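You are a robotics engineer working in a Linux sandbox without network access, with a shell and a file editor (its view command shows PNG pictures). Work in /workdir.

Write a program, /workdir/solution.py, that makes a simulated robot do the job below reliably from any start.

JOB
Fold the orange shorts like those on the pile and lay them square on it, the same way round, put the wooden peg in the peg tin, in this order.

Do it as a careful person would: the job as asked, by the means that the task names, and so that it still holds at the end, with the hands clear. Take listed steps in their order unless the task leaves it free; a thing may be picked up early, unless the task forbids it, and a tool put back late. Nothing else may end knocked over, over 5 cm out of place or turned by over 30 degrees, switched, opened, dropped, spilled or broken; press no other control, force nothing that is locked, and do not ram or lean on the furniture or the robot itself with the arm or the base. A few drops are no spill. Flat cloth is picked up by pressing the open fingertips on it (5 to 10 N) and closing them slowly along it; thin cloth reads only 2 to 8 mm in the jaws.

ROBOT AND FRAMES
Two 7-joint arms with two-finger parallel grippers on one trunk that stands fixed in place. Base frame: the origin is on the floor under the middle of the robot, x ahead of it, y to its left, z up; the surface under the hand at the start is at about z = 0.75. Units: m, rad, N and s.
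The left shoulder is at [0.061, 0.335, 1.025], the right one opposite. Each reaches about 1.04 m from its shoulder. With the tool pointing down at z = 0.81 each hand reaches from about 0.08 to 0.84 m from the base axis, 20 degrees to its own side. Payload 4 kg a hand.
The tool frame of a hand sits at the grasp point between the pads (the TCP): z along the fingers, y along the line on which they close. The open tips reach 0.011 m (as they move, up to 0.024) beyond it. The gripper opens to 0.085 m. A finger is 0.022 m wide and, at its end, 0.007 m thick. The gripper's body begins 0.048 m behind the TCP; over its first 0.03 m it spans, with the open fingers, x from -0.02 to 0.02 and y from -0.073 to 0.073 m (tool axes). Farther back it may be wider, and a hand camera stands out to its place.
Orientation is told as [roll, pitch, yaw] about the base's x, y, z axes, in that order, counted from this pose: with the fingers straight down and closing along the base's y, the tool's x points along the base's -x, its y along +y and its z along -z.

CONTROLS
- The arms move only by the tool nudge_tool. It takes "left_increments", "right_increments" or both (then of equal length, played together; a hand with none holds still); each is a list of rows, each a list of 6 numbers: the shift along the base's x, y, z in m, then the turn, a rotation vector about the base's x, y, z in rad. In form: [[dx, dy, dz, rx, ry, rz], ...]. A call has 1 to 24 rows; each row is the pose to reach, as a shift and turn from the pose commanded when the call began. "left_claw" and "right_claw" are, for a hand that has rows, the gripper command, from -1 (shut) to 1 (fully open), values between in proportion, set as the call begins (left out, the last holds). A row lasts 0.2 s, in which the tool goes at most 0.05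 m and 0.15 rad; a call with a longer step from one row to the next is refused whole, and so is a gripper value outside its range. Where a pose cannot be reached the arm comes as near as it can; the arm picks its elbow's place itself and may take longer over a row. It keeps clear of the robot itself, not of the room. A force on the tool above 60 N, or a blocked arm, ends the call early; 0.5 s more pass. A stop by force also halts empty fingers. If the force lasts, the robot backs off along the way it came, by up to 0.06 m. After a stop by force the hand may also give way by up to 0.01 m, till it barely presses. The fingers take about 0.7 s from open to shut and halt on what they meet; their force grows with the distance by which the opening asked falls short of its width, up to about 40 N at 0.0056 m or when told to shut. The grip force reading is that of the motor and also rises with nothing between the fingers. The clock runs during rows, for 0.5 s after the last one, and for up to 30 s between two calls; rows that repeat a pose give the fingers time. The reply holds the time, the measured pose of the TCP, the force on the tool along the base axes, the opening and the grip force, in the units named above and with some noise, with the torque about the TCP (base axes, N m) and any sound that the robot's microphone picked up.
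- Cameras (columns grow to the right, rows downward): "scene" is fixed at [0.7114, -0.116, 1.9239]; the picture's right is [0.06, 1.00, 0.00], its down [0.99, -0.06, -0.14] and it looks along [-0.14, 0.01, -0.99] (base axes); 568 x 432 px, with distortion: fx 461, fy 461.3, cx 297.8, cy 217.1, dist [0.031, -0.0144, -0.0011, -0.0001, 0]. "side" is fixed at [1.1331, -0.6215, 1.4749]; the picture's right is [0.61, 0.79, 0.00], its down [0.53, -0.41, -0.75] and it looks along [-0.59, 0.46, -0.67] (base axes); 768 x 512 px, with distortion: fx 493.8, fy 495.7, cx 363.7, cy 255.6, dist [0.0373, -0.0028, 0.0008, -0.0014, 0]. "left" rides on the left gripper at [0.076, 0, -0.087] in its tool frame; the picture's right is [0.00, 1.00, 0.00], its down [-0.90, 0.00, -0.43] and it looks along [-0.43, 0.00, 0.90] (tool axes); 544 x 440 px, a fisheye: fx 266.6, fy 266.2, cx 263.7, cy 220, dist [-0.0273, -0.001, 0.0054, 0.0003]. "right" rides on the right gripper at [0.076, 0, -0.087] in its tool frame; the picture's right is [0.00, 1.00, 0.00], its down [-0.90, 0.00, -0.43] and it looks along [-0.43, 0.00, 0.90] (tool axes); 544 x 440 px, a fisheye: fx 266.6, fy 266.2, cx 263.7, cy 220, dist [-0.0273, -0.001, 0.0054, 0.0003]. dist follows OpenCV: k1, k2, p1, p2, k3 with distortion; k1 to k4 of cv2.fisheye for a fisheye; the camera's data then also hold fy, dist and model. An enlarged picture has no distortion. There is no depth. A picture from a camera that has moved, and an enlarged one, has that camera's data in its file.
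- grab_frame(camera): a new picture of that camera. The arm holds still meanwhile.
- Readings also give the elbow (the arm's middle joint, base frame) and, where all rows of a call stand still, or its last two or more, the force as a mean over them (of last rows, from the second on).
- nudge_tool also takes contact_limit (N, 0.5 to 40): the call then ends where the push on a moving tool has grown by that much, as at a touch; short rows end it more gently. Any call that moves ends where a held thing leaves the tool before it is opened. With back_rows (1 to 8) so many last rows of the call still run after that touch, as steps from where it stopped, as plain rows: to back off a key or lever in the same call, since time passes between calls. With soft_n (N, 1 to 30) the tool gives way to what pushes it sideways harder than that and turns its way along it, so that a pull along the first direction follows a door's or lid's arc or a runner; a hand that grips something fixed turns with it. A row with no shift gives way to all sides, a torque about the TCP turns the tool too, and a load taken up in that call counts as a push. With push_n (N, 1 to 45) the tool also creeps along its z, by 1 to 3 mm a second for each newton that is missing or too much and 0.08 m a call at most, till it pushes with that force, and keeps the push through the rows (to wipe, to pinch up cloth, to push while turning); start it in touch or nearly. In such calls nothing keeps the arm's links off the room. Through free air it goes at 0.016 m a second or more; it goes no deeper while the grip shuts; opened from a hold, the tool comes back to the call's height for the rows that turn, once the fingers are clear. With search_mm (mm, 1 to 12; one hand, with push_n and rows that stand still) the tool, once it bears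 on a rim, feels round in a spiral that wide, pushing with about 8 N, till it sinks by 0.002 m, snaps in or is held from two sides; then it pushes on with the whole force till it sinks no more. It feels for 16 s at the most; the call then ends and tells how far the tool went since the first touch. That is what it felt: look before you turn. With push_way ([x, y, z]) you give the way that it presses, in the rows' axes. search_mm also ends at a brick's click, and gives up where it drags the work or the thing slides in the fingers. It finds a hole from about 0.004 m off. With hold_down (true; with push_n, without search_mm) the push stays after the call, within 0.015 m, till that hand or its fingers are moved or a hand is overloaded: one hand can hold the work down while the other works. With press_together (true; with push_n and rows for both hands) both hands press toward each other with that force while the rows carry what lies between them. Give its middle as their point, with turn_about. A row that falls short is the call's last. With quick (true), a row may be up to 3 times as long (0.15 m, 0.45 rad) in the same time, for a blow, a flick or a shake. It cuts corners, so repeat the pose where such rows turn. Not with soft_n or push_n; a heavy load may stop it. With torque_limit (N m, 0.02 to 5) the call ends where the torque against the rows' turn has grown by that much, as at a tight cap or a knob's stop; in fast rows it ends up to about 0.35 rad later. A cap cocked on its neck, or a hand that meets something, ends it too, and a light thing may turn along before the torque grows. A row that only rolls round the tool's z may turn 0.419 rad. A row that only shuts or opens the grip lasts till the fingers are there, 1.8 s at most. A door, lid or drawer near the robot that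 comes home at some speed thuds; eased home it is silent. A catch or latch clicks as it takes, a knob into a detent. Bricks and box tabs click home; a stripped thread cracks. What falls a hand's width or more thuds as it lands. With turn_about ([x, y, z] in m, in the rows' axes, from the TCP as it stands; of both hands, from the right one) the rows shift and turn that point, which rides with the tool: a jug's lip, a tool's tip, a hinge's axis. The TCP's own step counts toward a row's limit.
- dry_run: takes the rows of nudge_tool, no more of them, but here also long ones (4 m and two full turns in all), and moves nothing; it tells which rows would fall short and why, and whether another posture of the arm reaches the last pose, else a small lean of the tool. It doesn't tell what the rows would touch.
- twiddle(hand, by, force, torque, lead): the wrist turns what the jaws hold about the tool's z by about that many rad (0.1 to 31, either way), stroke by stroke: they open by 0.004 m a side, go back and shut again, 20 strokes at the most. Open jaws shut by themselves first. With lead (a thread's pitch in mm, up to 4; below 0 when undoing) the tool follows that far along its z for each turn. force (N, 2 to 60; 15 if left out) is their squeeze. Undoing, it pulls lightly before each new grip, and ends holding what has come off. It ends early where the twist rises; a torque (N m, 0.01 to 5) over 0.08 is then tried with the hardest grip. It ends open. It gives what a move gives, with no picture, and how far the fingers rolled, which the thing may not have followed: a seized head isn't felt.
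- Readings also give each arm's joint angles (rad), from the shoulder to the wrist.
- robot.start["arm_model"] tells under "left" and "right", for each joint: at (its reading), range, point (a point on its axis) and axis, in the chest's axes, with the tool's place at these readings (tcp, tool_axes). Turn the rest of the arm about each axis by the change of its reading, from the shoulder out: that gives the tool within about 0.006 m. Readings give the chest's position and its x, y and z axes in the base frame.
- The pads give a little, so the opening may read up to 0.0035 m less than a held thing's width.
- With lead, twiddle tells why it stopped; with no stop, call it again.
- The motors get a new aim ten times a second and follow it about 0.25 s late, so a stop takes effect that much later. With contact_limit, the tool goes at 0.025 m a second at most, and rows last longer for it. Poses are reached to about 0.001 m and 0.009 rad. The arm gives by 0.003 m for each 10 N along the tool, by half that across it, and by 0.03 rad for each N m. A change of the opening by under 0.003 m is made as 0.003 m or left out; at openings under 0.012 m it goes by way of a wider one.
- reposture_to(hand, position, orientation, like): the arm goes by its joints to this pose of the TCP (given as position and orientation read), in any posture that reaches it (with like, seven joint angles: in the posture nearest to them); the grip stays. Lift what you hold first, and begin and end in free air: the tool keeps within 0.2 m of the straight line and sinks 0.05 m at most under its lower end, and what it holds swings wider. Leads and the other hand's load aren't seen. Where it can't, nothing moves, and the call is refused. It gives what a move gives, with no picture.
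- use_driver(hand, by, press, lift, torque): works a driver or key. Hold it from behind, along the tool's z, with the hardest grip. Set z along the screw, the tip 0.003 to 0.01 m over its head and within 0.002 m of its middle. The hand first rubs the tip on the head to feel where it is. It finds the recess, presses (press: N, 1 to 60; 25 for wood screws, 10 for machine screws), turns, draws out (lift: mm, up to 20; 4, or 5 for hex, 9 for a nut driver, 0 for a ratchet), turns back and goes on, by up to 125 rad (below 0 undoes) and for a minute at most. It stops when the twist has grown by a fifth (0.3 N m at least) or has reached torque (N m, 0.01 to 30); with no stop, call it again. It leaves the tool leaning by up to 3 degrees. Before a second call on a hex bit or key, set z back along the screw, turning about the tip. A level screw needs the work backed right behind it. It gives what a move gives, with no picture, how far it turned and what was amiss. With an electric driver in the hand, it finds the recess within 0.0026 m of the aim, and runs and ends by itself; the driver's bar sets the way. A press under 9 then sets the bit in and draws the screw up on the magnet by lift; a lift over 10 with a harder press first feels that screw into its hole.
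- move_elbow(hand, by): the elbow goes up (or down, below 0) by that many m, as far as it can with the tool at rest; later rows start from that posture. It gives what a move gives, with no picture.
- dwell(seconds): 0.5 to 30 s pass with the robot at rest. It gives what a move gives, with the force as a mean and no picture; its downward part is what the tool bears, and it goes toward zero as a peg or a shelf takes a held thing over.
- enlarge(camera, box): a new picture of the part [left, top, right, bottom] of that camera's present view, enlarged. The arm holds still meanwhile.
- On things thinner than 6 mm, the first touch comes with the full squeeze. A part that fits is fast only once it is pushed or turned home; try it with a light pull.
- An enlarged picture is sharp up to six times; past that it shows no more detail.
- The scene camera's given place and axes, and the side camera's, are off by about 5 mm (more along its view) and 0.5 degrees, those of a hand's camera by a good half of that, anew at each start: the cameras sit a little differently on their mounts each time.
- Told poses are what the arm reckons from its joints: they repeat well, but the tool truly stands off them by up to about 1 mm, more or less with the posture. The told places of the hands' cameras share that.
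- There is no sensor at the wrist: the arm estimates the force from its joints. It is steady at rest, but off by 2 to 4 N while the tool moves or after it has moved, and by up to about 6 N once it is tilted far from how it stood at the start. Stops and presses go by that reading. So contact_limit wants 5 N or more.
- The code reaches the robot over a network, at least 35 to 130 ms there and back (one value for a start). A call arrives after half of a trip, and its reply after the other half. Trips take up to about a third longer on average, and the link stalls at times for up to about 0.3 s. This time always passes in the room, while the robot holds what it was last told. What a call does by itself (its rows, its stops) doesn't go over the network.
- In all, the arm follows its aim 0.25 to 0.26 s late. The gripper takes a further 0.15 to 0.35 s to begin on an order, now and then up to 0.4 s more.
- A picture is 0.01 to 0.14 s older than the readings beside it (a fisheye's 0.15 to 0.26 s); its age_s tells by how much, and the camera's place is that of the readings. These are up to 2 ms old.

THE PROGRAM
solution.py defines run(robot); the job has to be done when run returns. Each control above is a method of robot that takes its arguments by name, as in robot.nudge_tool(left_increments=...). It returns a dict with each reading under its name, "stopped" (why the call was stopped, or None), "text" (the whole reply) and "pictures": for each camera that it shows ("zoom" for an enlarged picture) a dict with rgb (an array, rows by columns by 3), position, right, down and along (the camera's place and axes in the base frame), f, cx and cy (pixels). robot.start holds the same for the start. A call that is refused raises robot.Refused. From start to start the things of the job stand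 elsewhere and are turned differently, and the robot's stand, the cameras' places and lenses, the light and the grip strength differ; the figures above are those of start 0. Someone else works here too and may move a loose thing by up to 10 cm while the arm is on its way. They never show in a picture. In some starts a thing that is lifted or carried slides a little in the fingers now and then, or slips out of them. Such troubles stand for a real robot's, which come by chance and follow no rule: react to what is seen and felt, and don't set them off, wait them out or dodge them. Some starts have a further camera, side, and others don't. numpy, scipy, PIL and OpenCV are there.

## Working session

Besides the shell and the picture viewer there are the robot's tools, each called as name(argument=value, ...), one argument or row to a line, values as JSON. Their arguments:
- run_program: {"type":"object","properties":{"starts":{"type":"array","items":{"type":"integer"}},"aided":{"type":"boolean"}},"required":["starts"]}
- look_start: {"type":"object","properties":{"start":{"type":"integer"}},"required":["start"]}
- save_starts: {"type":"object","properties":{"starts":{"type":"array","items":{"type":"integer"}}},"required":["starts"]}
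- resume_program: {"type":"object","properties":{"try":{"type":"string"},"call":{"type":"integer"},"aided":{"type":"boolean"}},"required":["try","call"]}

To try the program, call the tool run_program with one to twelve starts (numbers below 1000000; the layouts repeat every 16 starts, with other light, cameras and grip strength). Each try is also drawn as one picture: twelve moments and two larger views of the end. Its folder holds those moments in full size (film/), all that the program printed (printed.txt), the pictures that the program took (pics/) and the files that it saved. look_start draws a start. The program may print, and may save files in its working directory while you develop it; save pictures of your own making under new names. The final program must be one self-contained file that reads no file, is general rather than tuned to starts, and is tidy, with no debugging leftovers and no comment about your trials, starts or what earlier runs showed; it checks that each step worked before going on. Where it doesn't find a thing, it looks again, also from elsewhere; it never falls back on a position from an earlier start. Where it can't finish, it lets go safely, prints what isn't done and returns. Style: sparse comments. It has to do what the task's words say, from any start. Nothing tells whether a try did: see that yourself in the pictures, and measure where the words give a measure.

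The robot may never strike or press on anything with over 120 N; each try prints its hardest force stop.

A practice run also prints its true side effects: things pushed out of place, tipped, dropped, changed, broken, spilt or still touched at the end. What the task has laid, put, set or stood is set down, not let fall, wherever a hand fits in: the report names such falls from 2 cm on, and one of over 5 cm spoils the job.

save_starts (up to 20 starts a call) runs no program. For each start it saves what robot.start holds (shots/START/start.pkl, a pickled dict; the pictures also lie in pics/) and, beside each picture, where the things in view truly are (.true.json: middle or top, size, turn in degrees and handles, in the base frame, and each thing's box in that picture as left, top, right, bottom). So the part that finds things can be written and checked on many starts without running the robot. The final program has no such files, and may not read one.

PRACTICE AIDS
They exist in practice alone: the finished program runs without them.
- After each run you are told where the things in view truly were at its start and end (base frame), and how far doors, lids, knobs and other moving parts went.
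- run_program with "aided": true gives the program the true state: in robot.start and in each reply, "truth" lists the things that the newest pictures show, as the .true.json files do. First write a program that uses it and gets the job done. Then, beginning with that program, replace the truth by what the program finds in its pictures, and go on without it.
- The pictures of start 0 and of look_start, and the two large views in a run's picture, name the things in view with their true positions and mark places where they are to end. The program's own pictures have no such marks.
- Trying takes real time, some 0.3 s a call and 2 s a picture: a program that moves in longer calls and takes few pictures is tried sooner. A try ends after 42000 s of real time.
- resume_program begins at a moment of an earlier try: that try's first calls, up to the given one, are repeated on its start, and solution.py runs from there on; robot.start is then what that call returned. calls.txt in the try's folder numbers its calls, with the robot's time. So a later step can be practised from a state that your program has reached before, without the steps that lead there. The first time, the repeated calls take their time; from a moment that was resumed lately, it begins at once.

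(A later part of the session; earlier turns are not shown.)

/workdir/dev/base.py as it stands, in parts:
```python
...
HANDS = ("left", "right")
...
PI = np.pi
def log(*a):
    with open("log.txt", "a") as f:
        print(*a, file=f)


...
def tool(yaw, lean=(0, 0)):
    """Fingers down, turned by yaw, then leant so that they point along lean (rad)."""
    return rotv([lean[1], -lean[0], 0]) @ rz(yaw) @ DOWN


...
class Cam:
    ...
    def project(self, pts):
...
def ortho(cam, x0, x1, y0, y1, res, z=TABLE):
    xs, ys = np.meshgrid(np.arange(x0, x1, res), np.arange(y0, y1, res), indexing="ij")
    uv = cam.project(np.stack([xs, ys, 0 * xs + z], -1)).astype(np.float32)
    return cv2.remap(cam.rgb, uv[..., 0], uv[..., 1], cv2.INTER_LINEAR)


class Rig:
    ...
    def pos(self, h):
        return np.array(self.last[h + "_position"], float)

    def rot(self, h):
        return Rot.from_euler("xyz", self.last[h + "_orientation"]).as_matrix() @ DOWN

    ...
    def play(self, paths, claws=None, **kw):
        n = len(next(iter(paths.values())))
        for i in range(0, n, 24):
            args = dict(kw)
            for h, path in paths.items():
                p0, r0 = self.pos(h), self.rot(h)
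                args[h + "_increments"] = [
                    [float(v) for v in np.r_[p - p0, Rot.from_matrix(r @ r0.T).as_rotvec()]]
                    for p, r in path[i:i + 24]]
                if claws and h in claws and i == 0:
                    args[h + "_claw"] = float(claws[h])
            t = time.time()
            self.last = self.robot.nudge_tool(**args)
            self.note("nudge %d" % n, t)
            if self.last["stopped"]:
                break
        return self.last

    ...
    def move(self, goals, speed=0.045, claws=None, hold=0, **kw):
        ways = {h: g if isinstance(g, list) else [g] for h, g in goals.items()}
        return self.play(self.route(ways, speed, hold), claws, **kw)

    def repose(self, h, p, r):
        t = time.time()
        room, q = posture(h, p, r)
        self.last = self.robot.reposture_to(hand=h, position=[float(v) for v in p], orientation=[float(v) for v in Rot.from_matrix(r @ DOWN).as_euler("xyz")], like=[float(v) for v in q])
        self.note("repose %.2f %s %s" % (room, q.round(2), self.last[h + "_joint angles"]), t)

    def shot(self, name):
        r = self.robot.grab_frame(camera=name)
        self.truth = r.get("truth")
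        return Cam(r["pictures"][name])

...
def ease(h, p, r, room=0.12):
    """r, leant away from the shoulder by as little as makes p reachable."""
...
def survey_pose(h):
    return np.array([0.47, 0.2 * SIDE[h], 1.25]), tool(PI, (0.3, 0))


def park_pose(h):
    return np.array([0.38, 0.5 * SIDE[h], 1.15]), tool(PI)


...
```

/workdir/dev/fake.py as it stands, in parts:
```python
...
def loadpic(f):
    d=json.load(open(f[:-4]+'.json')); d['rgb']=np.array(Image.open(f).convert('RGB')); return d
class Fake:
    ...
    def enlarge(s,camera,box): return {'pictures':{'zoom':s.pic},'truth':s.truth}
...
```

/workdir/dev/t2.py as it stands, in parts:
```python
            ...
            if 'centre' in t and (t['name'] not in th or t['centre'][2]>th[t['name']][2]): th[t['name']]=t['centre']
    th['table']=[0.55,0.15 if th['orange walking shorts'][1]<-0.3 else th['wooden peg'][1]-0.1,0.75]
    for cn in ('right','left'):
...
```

View /tmp/s.png

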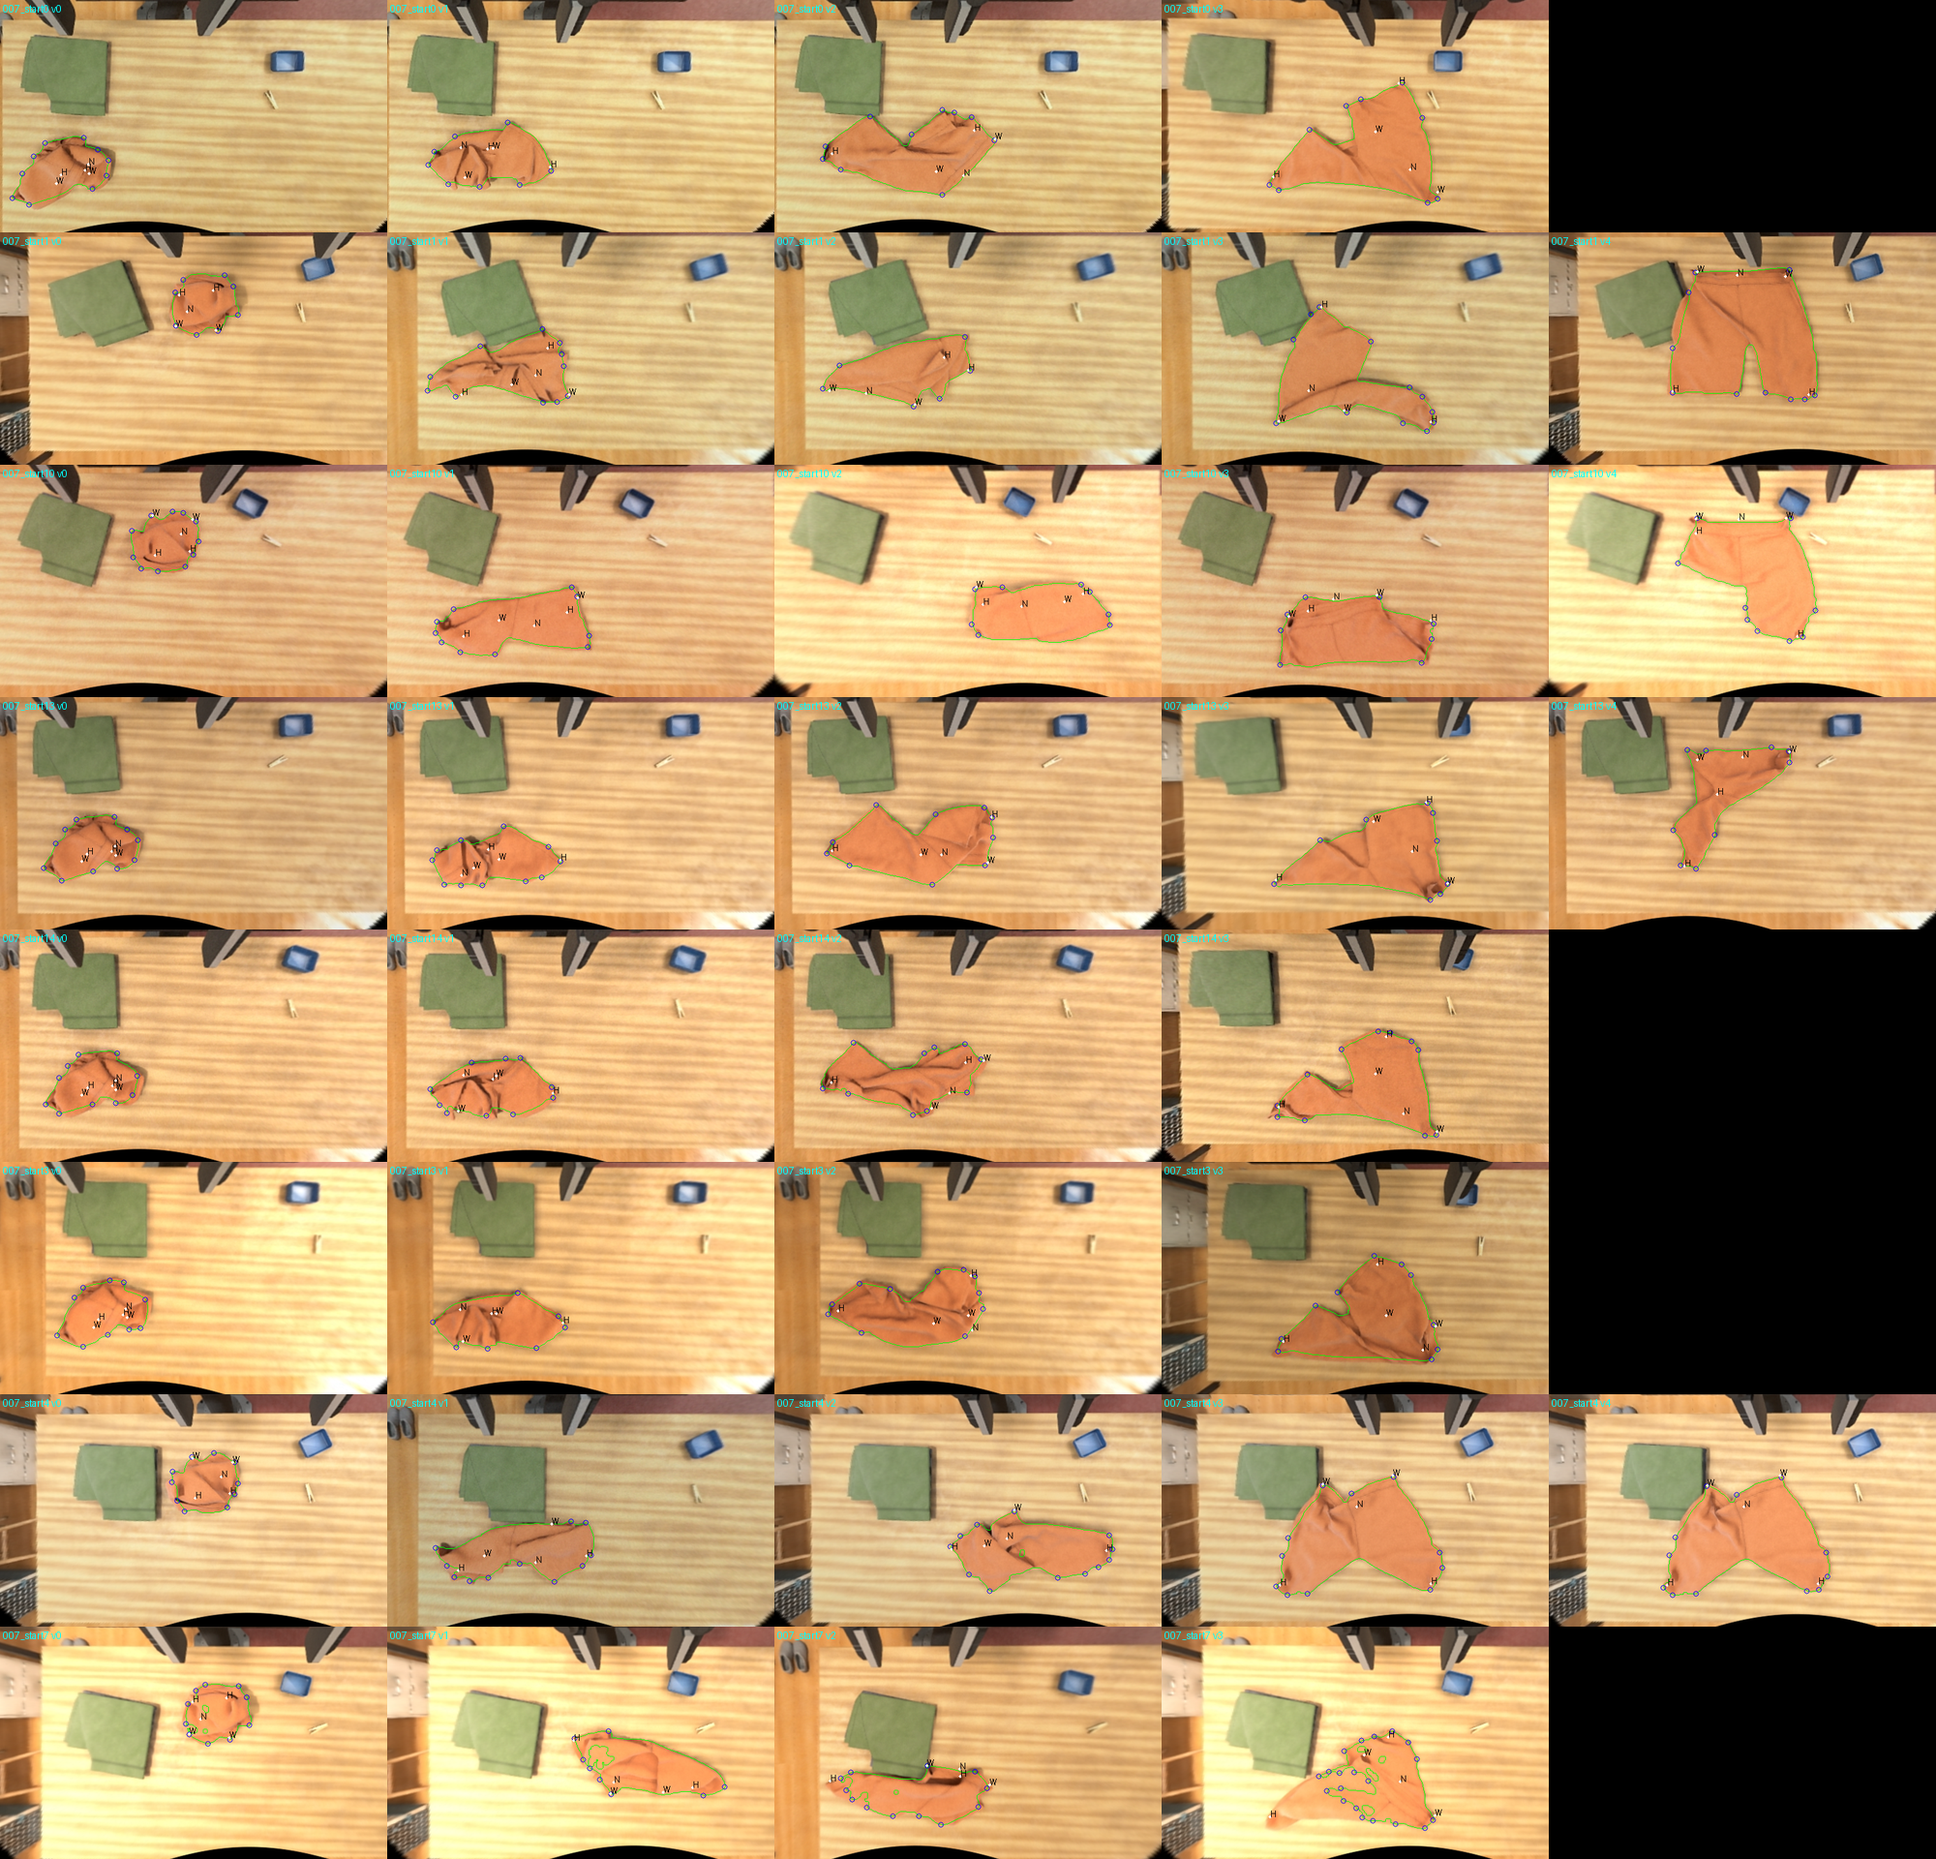

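```bash
cd /workdir; ls runs/007_start1/pics | grep zoom.png | tr '\n' ' '; cat > dev/zo.py <<'EOF'
import sys; sys.path.insert(0,'/workdir/dev')
from base import *
from fake import loadpic
import glob
def zooms(run): return sorted(glob.glob(f'/workdir/runs/{run}/pics/*zoom.png'))
if __name__=='__main__':
    z=zooms('007_start1')[-2:]
    ims=[ortho(Cam(loadpic(f)),0.3,0.88,-0.34,0.34,0.0008) for f in z]
    print([Cam(loadpic(f)).rgb.shape for f in z],[Cam(loadpic(f)).f for f in z])
    cv2.imwrite('/tmp/s.png',np.hstack(ims)[...,::-1])
EOF
python3 dev/zo.py; tail -22 runs/007_start1/log.txt | cut -c1-200; grep -h -o -E "(left|right) hand out of.*|stopped.*" runs/007*/log.txt | cut -c1-130 | sed 's/[0-9.]\+/#/g' | sort | uniq -c
```

```text
008_zoom.png 009_zoom.png 026_zoom.png 028_zoom.png 045_zoom.png 046_zoom.png 063_zoom.png 064_zoom.png 080_zoom.png 081_zoom.png [(544, 544, 3), (544, 544, 3)] [array([441.6, 441.6]), array([453.7, 453.7])]
nudge 12 3s t78.1 l [ 0.708 -0.008  0.951] w85.3 F3 r [ 0.774 -0.524  0.951] w51.3 F3
nudge 5 4s t80.5 l [ 0.708 -0.009  0.796] w50.3 F1 r [ 0.773 -0.524  0.798] w51.3 F3
nudge 1 17s t82.1 l [ 0.708 -0.009  0.774] w50.7 F3 r [ 0.774 -0.525  0.772] w51.3 F4
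nudge 3 101s t88.1 l [ 0.709 -0.011  0.777] w5.1 F7 r [ 0.774 -0.526  0.776] w4.4 F6
nudge 17 67s t92.0 l [0.65  0.271 1.343] w5.1 F2 r [ 0.65  -0.268  1.346] w4.1 F3
TRUTH [[0.676, 0.271, 1.332], [0.72, -0.186, 0.889], [0.666, -0.267, 1.343], [0.739, -0.02, 1.114]] neck [0.698, -0.173, 1.208] open 0.27 top 1.351
nudge 21 85s t97.9 l [0.889 0.27  0.8  ] w4.8 F1 r [ 0.89  -0.271  0.799] w4.1 F2
nudge 1 15s t99.2 l [0.89  0.271 0.8  ] w51.3 F1 r [ 0.89  -0.271  0.798] w50.3 F2
nudge 2 3s t100.9 l [0.844 0.27  0.866] w51.3 F3 r [ 0.846 -0.272  0.866] w50.3 F4
nudge 13 2s t104.8 l [0.47  0.2   1.249] w51.3 F2 r [ 0.47 -0.2   1.25] w50.3 F2
TRUTH [[0.914, 0.283, 0.751], [0.481, -0.127, 0.76], [0.91, -0.287, 0.77], [0.871, -0.041, 0.752]] neck [0.796, -0.175, 0.753] open 0.53 top 0.799
nudge 13 3s t109.3 l [ 0.856 -0.033  0.951] w51.3 F2 r [ 0.9   -0.281  0.951] w50.3 F3
nudge 5 8s t111.7 l [ 0.85  -0.032  0.799] w51.3 F2 r [ 0.897 -0.279  0.798] w50.3 F4
nudge 1 17s t113.6 l [ 0.851 -0.031  0.776] w51.3 F4 r [ 0.897 -0.28   0.776] w50.3 F5
nudge 3 50s t117.7 l [ 0.851 -0.033  0.779] w2.7 F7 r [ 0.897 -0.282  0.777] w7.5 F8
nudge 18 40s t121.9 l [0.649 0.17  1.344] w2.7 F3 r [ 0.649 -0.166  1.345] w7.5 F3
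TRUTH [[0.657, 0.254, 0.886], [0.616, -0.249, 0.879], [0.664, -0.163, 1.341], [0.682, 0.171, 1.332]] neck [0.691, -0.021, 1.301] open 0.16 top 1.349
nudge 23 60s t127.1 l [0.423 0.17  0.788] w2.7 F6 r [ 0.423 -0.169  0.786] w7.5 F6
nudge 1 40s t130.2 l [0.424 0.169 0.787] w50.7 F1 r [ 0.424 -0.168  0.786] w51.3 F1
nudge 2 9s t131.3 l [0.42  0.172 0.863] w50.7 F2 r [ 0.42  -0.171  0.864] w51.3 F2
nudge 9 6s t133.6 l [0.47  0.201 1.25 ] w50.7 F1 r [ 0.47 -0.2   1.25] w51.3 F3
TRUTH [[0.811, 0.249, 0.752], [0.798, -0.262, 0.764], [0.349, -0.17, 0.772], [0.367, 0.16, 0.786]] neck [0.361, -0.019, 0.759] open 0.85 top 0.797
      1 left hand out of reach, approached as far as the arm can: row # (row #: the arm can't take that pose from this posture; short by #
      1 stopped in row # (left hand): the arm was blocked; the commanded pose is now the measured one
      6 stopped in row # (left hand): the force on the tool changed by as much as was asked; the commanded pose now lies on the row's line
     13 stopped in row # (right hand): the force on the tool changed by as much as was asked; the commanded pose now lies on the row's lin
```

View /tmp/s.png

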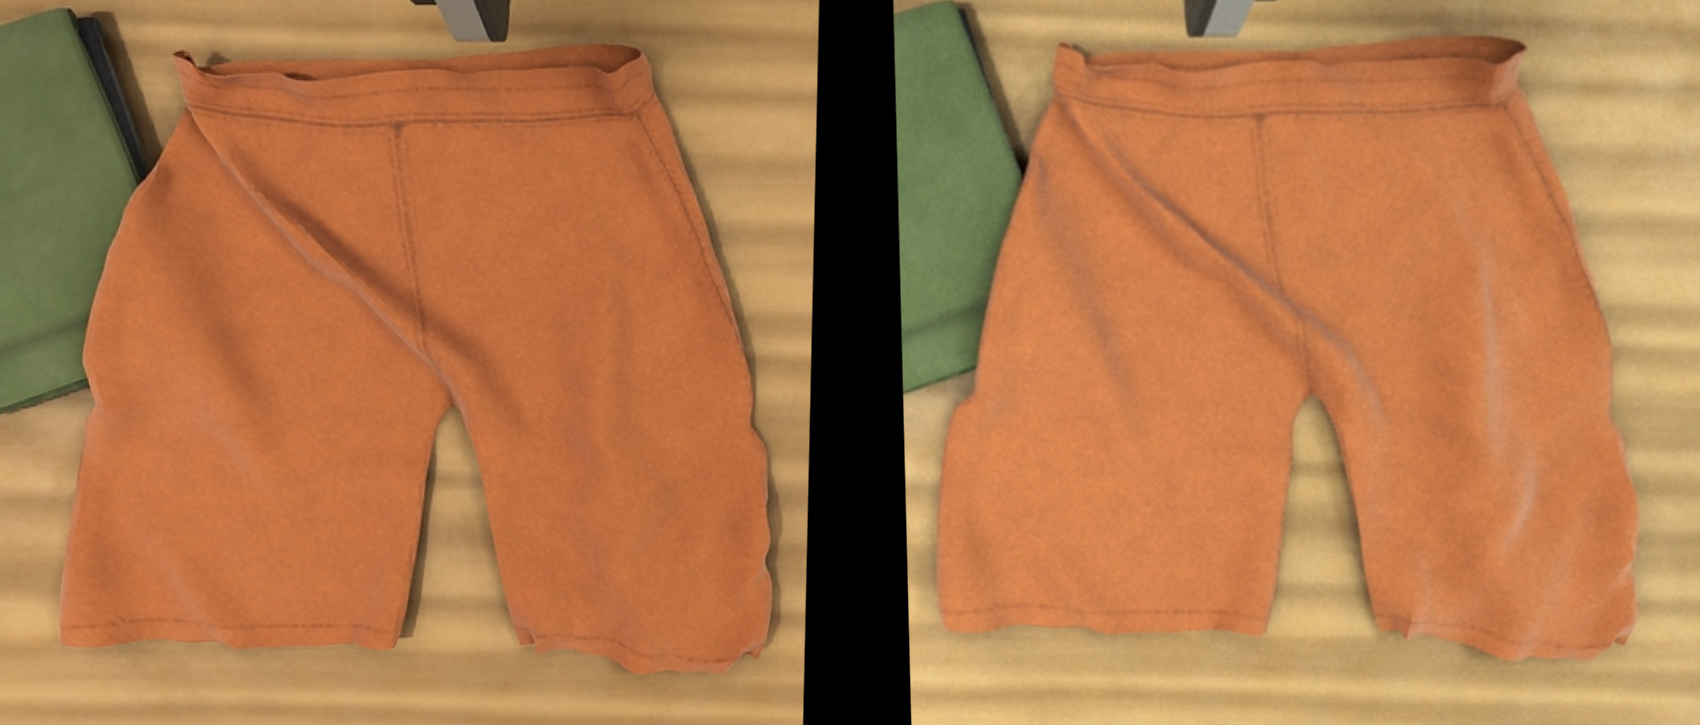

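```bash
cd /workdir; cat > dev/t3.py <<'EOF'
import sys; sys.path.insert(0,'/workdir/dev')
from zo import *
from scipy import ndimage as ni
def ridge(rgb,s):
    g=np.log(rgb[...,1].astype(np.float32)+rgb[...,2]*0.5+rgb[...,0]*0.5+10)
    a=ni.gaussian_filter(g,s,order=(2,0));b=ni.gaussian_filter(g,s,order=(1,1));c=ni.gaussian_filter(g,s,order=(0,2))
    return ((a+c)/2+np.sqrt(((a-c)/2)**2+b*b))*s*s
rows=[]
for run,k in [('007_start7',6),('007_start0',6),('007_start4',6)]:
    c=Cam(loadpic(zooms(run)[k])); im=ortho(c,0.45,1.0,-0.38,0.38,0.001)
    r=np.clip(255-ridge(im,1.3)*255/0.035,0,255).astype(np.uint8)
    rows.append(np.hstack([im,np.dstack([r]*3)]))
cv2.imwrite('/tmp/s.png',np.vstack(rows)[...,::-1])
EOF
python3 dev/t3.py
```

```text
(no output)
```

View /tmp/s.png

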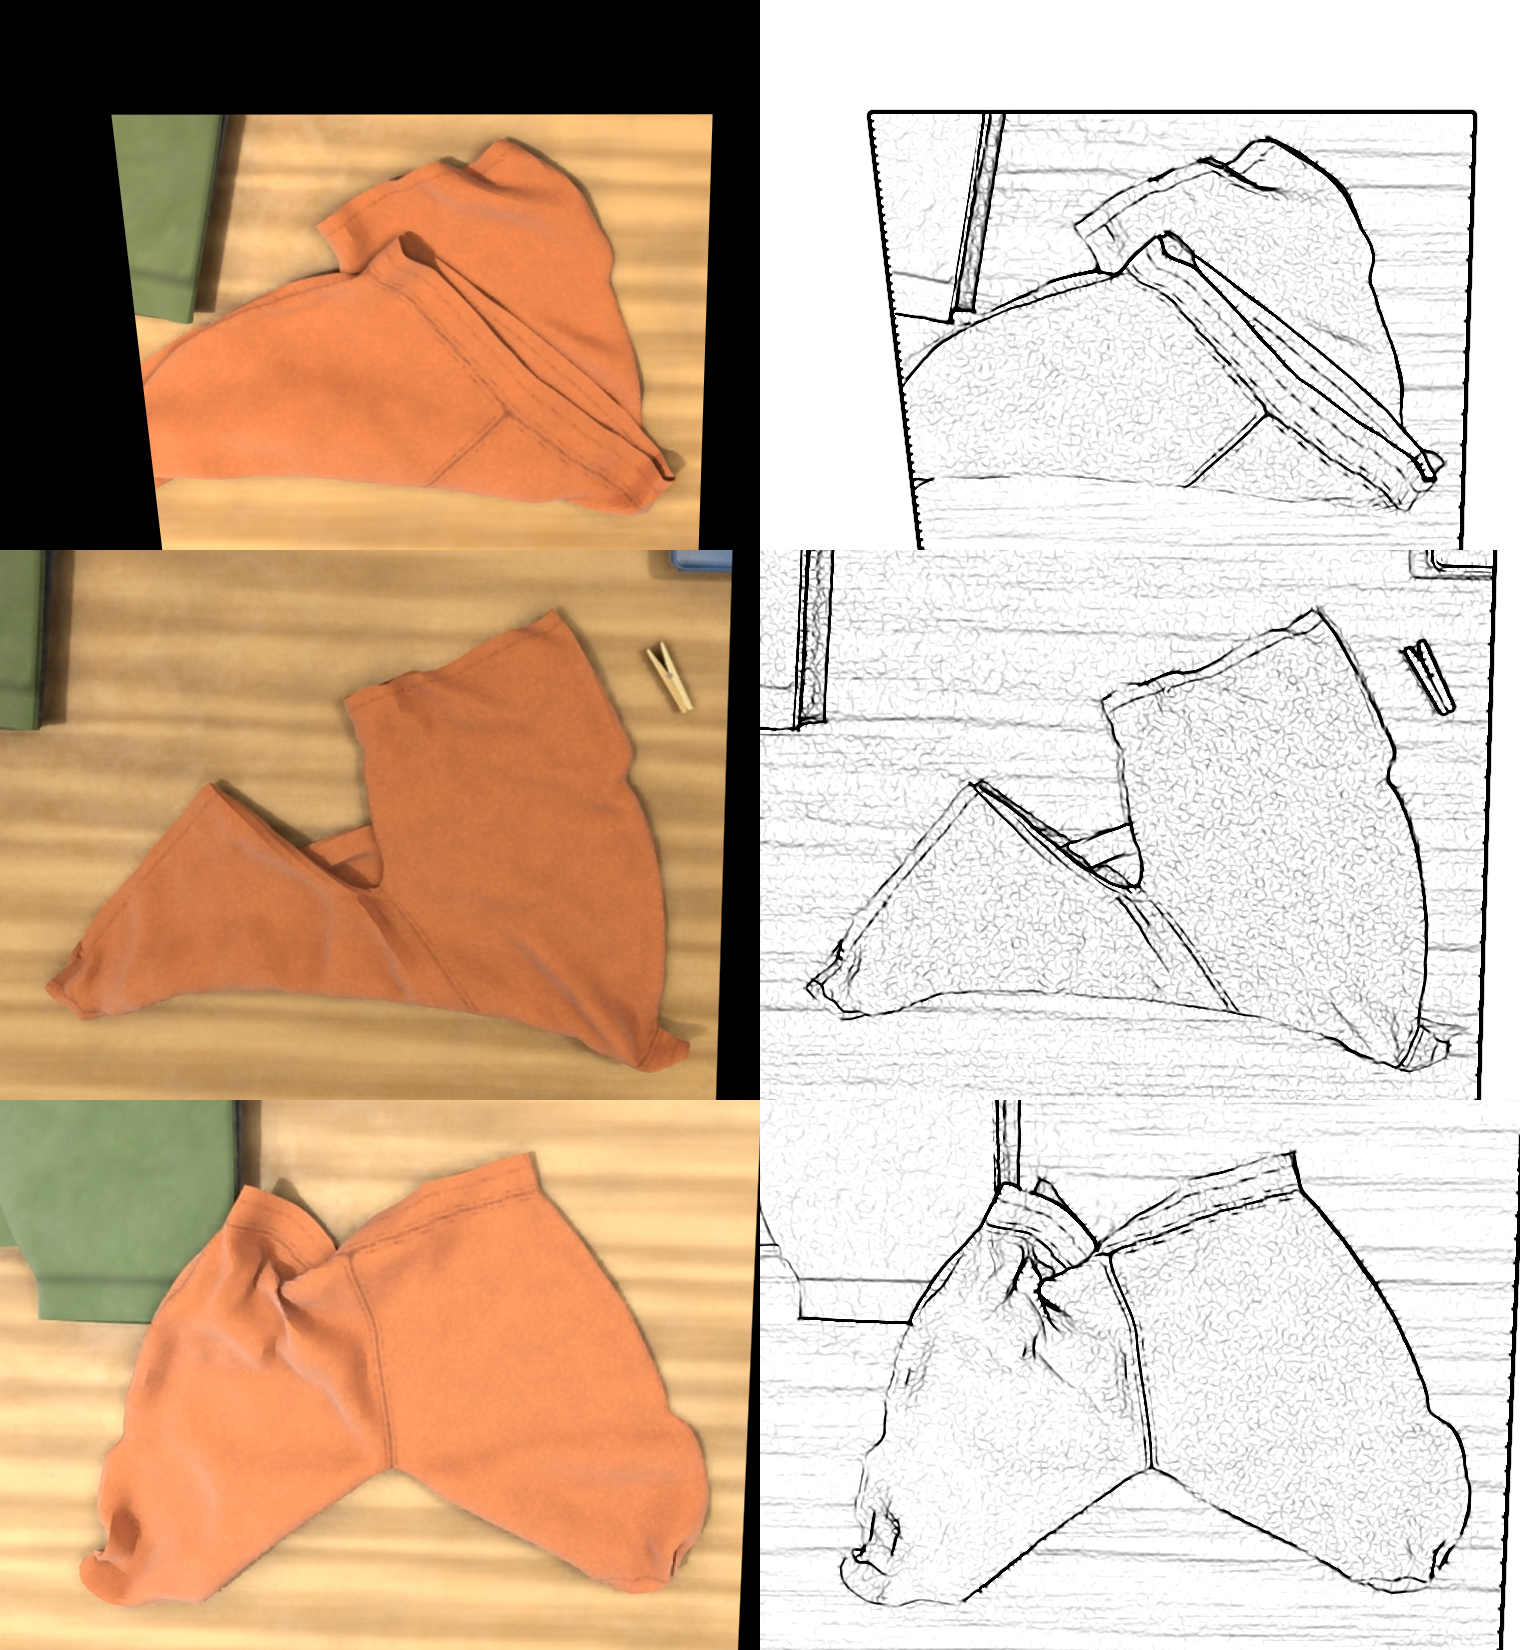

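```bash
cd /workdir; cat > solution.py <<'EOF'
import sys; sys.path.insert(0,'/workdir/dev')
from base import *
import pickle
def dry(g,ways):
    args={}
    for h,w in ways.items():
        p0,r0=g.pos(h),g.rot(h)
        args[h+"_increments"]=[[float(v) for v in np.r_[p-p0,Rot.from_matrix(r@r0.T).as_rotvec()]] for p,r in w]
    t=time.time()
    try: r=g.robot.dry_run(**args)
    except Exception as e: log("REFUSED",e); return
    log("DRY %.1f"%(time.time()-t),{k:v for k,v in r.items() if k not in("truth","pictures")})
def run(robot):
    g = Rig(robot)
    for h in HANDS: g.repose(h,*park_pose(h))
    g.move({h:survey_pose(h) for h in HANDS})
    out={}
    for h in HANDS:
        cam=g.shot(h)
        out[h]=robot.enlarge(camera=h,box=[60,0,470,410])["pictures"]["zoom"]
    for t in g.truth:
        if t["name"]=="wooden peg": peg=np.array(t["centre"])
    cam=g.shot("left"); u=cam.project(peg)
    out["peg"]=robot.enlarge(camera="left",box=[int(v) for v in np.r_[u-50,u+50]])["pictures"]["zoom"]
    g.move({"right":([0.5,-0.42,1.2],tool(PI,(0.1,0)))})
    out["pile"]=robot.enlarge(camera="right",box=[130,0,400,270])["pictures"]["zoom"]
    g.shot("right"); out["truth"]=g.truth
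    pickle.dump(out,open("out.pkl","wb"))
    g.move({h:survey_pose(h) for h in HANDS})
    for a,b in [((0.66,0.05),(0.39,0.05)),((0.66,0.1),(0.41,0.03)),((0.9,0.1),(0.5,0.2)),((0.3,-0.36),(0.3,-0.63)),((0.28,-0.15),(0.28,-0.42))]:
        dry(g,{h:[ease(h,[*p,z],tool(PI)) for z in (1.0,0.9,0.8)] for h,p in zip(HANDS,(a,b))})
EOF
```

```text
(no output)
```

run_program(
  starts=[1,5,6,7,8,9,10,11],
  aided=true,
)

```text
start 1: the program ran to its end; ended at 22 s after 18 calls; force stops 0; side effects: none; picture: runs/008_start1/film.png
truly, at the start (base frame, m): orange walking shorts middle [0.473, 0.053, 0.782], its own corners (two of the hem, then the upper outer ends) [[0.418, 0.074, 0.751], [0.435, -0.055, 0.751], [0.553, -0.067, 0.752], [0.569, 0.084, 0.753]], the middle of its top edge [0.498, -0.024, 0.752], 18% lying open; wooden peg middle [0.506, 0.394, 0.755], turned 15.0 degrees; peg tin top [0.344, 0.449, 0.754], turned -73.0 degrees; peg tin middle [0.344, 0.449, 0.765], turned -73.0 degrees
truly, at the end (base frame, m): orange walking shorts middle [0.473, 0.053, 0.782], its own corners (two of the hem, then the upper outer ends) [[0.418, 0.074, 0.751], [0.435, -0.055, 0.751], [0.553, -0.067, 0.752], [0.569, 0.084, 0.753]], the middle of its top edge [0.498, -0.024, 0.752], 18% lying open; wooden peg middle [0.506, 0.394, 0.755], turned 15.0 degrees; peg tin top [0.344, 0.449, 0.754], turned -73.0 degrees

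start 5: the program ran to its end; ended at 23 s after 18 calls; force stops 0; side effects: none; picture: runs/008_start5/film.png
truly, at the start (base frame, m): orange walking shorts middle [0.757, -0.33, 0.778], its own corners (two of the hem, then the upper outer ends) [[0.79, -0.357, 0.751], [0.794, -0.264, 0.751], [0.81, -0.252, 0.794], [0.816, -0.381, 0.76]], the middle of its top edge [0.776, -0.249, 0.801], 22% lying open; wooden peg middle [0.541, 0.503, 0.755], turned -130.0 degrees; peg tin top [0.299, 0.424, 0.754], turned -113.0 degrees; peg tin middle [0.299, 0.424, 0.765], turned -113.0 degrees; folded shorts middle [0.428, -0.333, 0.774], turned -91.0 degrees; folded shorts middle [0.409, -0.345, 0.758], turned -94.0 degrees
truly, at the end (base frame, m): orange walking shorts middle [0.757, -0.33, 0.778], its own corners (two of the hem, then the upper outer ends) [[0.79, -0.357, 0.751], [0.794, -0.264, 0.751], [0.81, -0.252, 0.794], [0.816, -0.381, 0.76]], the middle of its top edge [0.776, -0.249, 0.801], 22% lying open; wooden peg middle [0.541, 0.503, 0.755], turned -130.0 degrees; peg tin top [0.299, 0.424, 0.754], turned -113.0 degrees

start 6: the program ran to its end; ended at 24 s after 18 calls; force stops 0; side effects: none; picture: runs/008_start6/film.png
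truly, at the start (base frame, m): orange walking shorts middle [0.537, -0.124, 0.782], its own corners (two of the hem, then the upper outer ends) [[0.592, -0.144, 0.751], [0.575, -0.015, 0.751], [0.457, -0.003, 0.752], [0.441, -0.154, 0.753]], the middle of its top edge [0.512, -0.047, 0.752], 18% lying open; wooden peg middle [0.587, 0.269, 0.755], turned -84.0 degrees; peg tin top [0.45, 0.227, 0.754], turned -80.0 degrees; peg tin middle [0.45, 0.227, 0.765], turned -80.0 degrees
truly, at the end (base frame, m): orange walking shorts middle [0.537, -0.124, 0.782], its own corners (two of the hem, then the upper outer ends) [[0.592, -0.144, 0.751], [0.575, -0.015, 0.751], [0.457, -0.003, 0.752], [0.441, -0.154, 0.753]], the middle of its top edge [0.512, -0.047, 0.752], 18% lying open; wooden peg middle [0.587, 0.269, 0.755], turned -84.0 degrees; peg tin top [0.45, 0.227, 0.754], turned -80.0 degrees

start 7: the program ran to its end; ended at 24 s after 18 calls; force stops 0; side effects: none; picture: runs/008_start7/film.png
truly, at the start (base frame, m): orange walking shorts middle [0.523, 0.103, 0.782], its own corners (two of the hem, then the upper outer ends) [[0.468, 0.124, 0.751], [0.485, -0.005, 0.751], [0.603, -0.017, 0.752], [0.619, 0.134, 0.753]], the middle of its top edge [0.548, 0.026, 0.752], 18% lying open; wooden peg middle [0.578, 0.468, 0.755], turned 113.0 degrees; peg tin top [0.415, 0.381, 0.754], turned -104.0 degrees; peg tin middle [0.415, 0.381, 0.765], turned -104.0 degrees
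truly, at the end (base frame, m): orange walking shorts middle [0.523, 0.103, 0.782], its own corners (two of the hem, then the upper outer ends) [[0.468, 0.124, 0.751], [0.485, -0.005, 0.751], [0.603, -0.017, 0.752], [0.619, 0.134, 0.753]], the middle of its top edge [0.548, 0.026, 0.752], 18% lying open; wooden peg middle [0.578, 0.468, 0.755], turned 113.0 degrees; peg tin top [0.415, 0.381, 0.754], turned -104.0 degrees

start 8: the program ran to its end; ended at 23 s after 18 calls; force stops 0; side effects: none; picture: runs/008_start8/film.png
truly, at the start (base frame, m): orange walking shorts middle [0.473, -0.047, 0.782], its own corners (two of the hem, then the upper outer ends) [[0.418, -0.026, 0.751], [0.435, -0.155, 0.751], [0.553, -0.167, 0.752], [0.569, -0.016, 0.753]], the middle of its top edge [0.498, -0.124, 0.752], 18% lying open; wooden peg middle [0.449, 0.346, 0.755], turned -137.0 degrees; peg tin top [0.337, 0.234, 0.754], turned -95.0 degrees; peg tin middle [0.337, 0.234, 0.765], turned -95.0 degrees
truly, at the end (base frame, m): orange walking shorts middle [0.473, -0.047, 0.782], its own corners (two of the hem, then the upper outer ends) [[0.418, -0.026, 0.751], [0.435, -0.155, 0.751], [0.553, -0.167, 0.752], [0.569, -0.016, 0.753]], the middle of its top edge [0.498, -0.124, 0.752], 18% lying open; wooden peg middle [0.449, 0.346, 0.755], turned -137.0 degrees; peg tin top [0.337, 0.234, 0.754], turned -95.0 degrees

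start 9: the program ran to its end; ended at 24 s after 18 calls; force stops 0; side effects: none; picture: runs/008_start9/film.png
truly, at the start (base frame, m): orange walking shorts middle [0.473, 0.003, 0.782], its own corners (two of the hem, then the upper outer ends) [[0.418, 0.024, 0.751], [0.435, -0.105, 0.751], [0.553, -0.117, 0.752], [0.569, 0.034, 0.753]], the middle of its top edge [0.498, -0.074, 0.752], 18% lying open; wooden peg middle [0.519, 0.359, 0.755], turned 131.0 degrees; peg tin top [0.301, 0.343, 0.754], turned -91.0 degrees; peg tin middle [0.301, 0.343, 0.765], turned -91.0 degrees
truly, at the end (base frame, m): orange walking shorts middle [0.473, 0.003, 0.782], its own corners (two of the hem, then the upper outer ends) [[0.418, 0.024, 0.751], [0.435, -0.105, 0.751], [0.553, -0.117, 0.752], [0.569, 0.034, 0.753]], the middle of its top edge [0.498, -0.074, 0.752], 18% lying open; wooden peg middle [0.519, 0.359, 0.755], turned 131.0 degrees; peg tin top [0.301, 0.343, 0.754], turned -91.0 degrees

start 10: the program ran to its end; ended at 20 s after 18 calls; force stops 0; side effects: none; picture: runs/008_start10/film.png
truly, at the start (base frame, m): orange walking shorts middle [0.487, -0.123, 0.782], its own corners (two of the hem, then the upper outer ends) [[0.542, -0.144, 0.751], [0.525, -0.015, 0.751], [0.407, -0.003, 0.752], [0.391, -0.154, 0.753]], the middle of its top edge [0.462, -0.046, 0.752], 18% lying open; wooden peg middle [0.48, 0.279, 0.755], turned 61.0 degrees; peg tin top [0.346, 0.193, 0.754], turned -119.0 degrees; peg tin middle [0.346, 0.193, 0.765], turned -119.0 degrees; folded shorts middle [0.471, -0.492, 0.774], turned -106.0 degrees
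truly, at the end (base frame, m): orange walking shorts middle [0.487, -0.123, 0.782], its own corners (two of the hem, then the upper outer ends) [[0.542, -0.144, 0.751], [0.525, -0.015, 0.751], [0.407, -0.003, 0.752], [0.391, -0.154, 0.753]], the middle of its top edge [0.462, -0.046, 0.752], 18% lying open; wooden peg middle [0.48, 0.279, 0.755], turned 61.0 degrees; peg tin top [0.346, 0.193, 0.754], turned -119.0 degrees

start 11: the program ran to its end; ended at 23 s after 18 calls; force stops 0; side effects: none; picture: runs/008_start11/film.png
truly, at the start (base frame, m): orange walking shorts middle [0.764, -0.509, 0.778], its own corners (two of the hem, then the upper outer ends) [[0.802, -0.53, 0.751], [0.791, -0.438, 0.751], [0.805, -0.424, 0.794], [0.831, -0.55, 0.76]], the middle of its top edge [0.771, -0.426, 0.801], 22% lying open; wooden peg middle [0.521, 0.243, 0.755], turned -81.0 degrees; peg tin top [0.362, 0.274, 0.754], turned 89.0 degrees; folded shorts middle [0.432, -0.52, 0.774], turned -86.0 degrees; folded shorts middle [0.414, -0.533, 0.758], turned -89.0 degrees; peg tin middle [0.362, 0.274, 0.765], turned 89.0 degrees
truly, at the end (base frame, m): orange walking shorts middle [0.764, -0.509, 0.778], its own corners (two of the hem, then the upper outer ends) [[0.802, -0.53, 0.751], [0.791, -0.438, 0.751], [0.805, -0.424, 0.794], [0.831, -0.55, 0.76]], the middle of its top edge [0.771, -0.426, 0.801], 22% lying open; wooden peg middle [0.521, 0.243, 0.755], turned -81.0 degrees; peg tin top [0.362, 0.274, 0.754], turned 89.0 degrees
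```

```bash
cd /workdir; grep -E "DRY|REF" runs/008_start1/log.txt | cut -c1-700; cat > dev/t4.py <<'EOF'
import sys; sys.path.insert(0,'/workdir/dev')
from base import *
import pickle,glob
O=[pickle.load(open(f,'rb')) for f in sorted(glob.glob('runs/008*/out.pkl'))]
print(O[0]['left']['f'],O[0]['left']['rgb'].shape)
a=np.hstack([O[0]['left']['rgb'],O[0]['right']['rgb']])
t=[t for t in O[3]['truth'] if t['name']=='folded shorts']; print(t)
c=t[0]['centre']
b=ortho(Cam(O[3]['pile']),c[0]-0.2,c[0]+0.2,c[1]-0.2,c[1]+0.2,0.4/544,0.782)[:544,:544]
p=np.hstack([cv2.resize(o['peg']['rgb'],(204,204),interpolation=cv2.INTER_AREA) for o in O])
cv2.imwrite('/tmp/s.png',np.vstack([np.hstack([a,b]),p])[...,::-1])
EOF
python3 dev/t4.py
```

```text
DRY 0.4 {'stopped': None, 'text': 'every row is in reach', 'every row is in reach': ''}
DRY 0.2 {'stopped': None, 'text': 'every row is in reach', 'every row is in reach': ''}
DRY 0.4 {'stopped': None, 'text': 'every row is in reach', 'every row is in reach': ''}
DRY 0.2 {'stopped': None, 'text': 'every row is in reach', 'every row is in reach': ''}
DRY 0.2 {'stopped': None, 'text': 'every row is in reach', 'every row is in reach': ''}
126.8 (544, 544, 3)
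[{'name': 'folded shorts', 'centre': [0.428, -0.333, 0.774], 'size': [0.317, 0.278, 0.016], 'yaw': -91.0, 'tilt': 0, 'foot_top_z': [0.766, 0.782]}]
```

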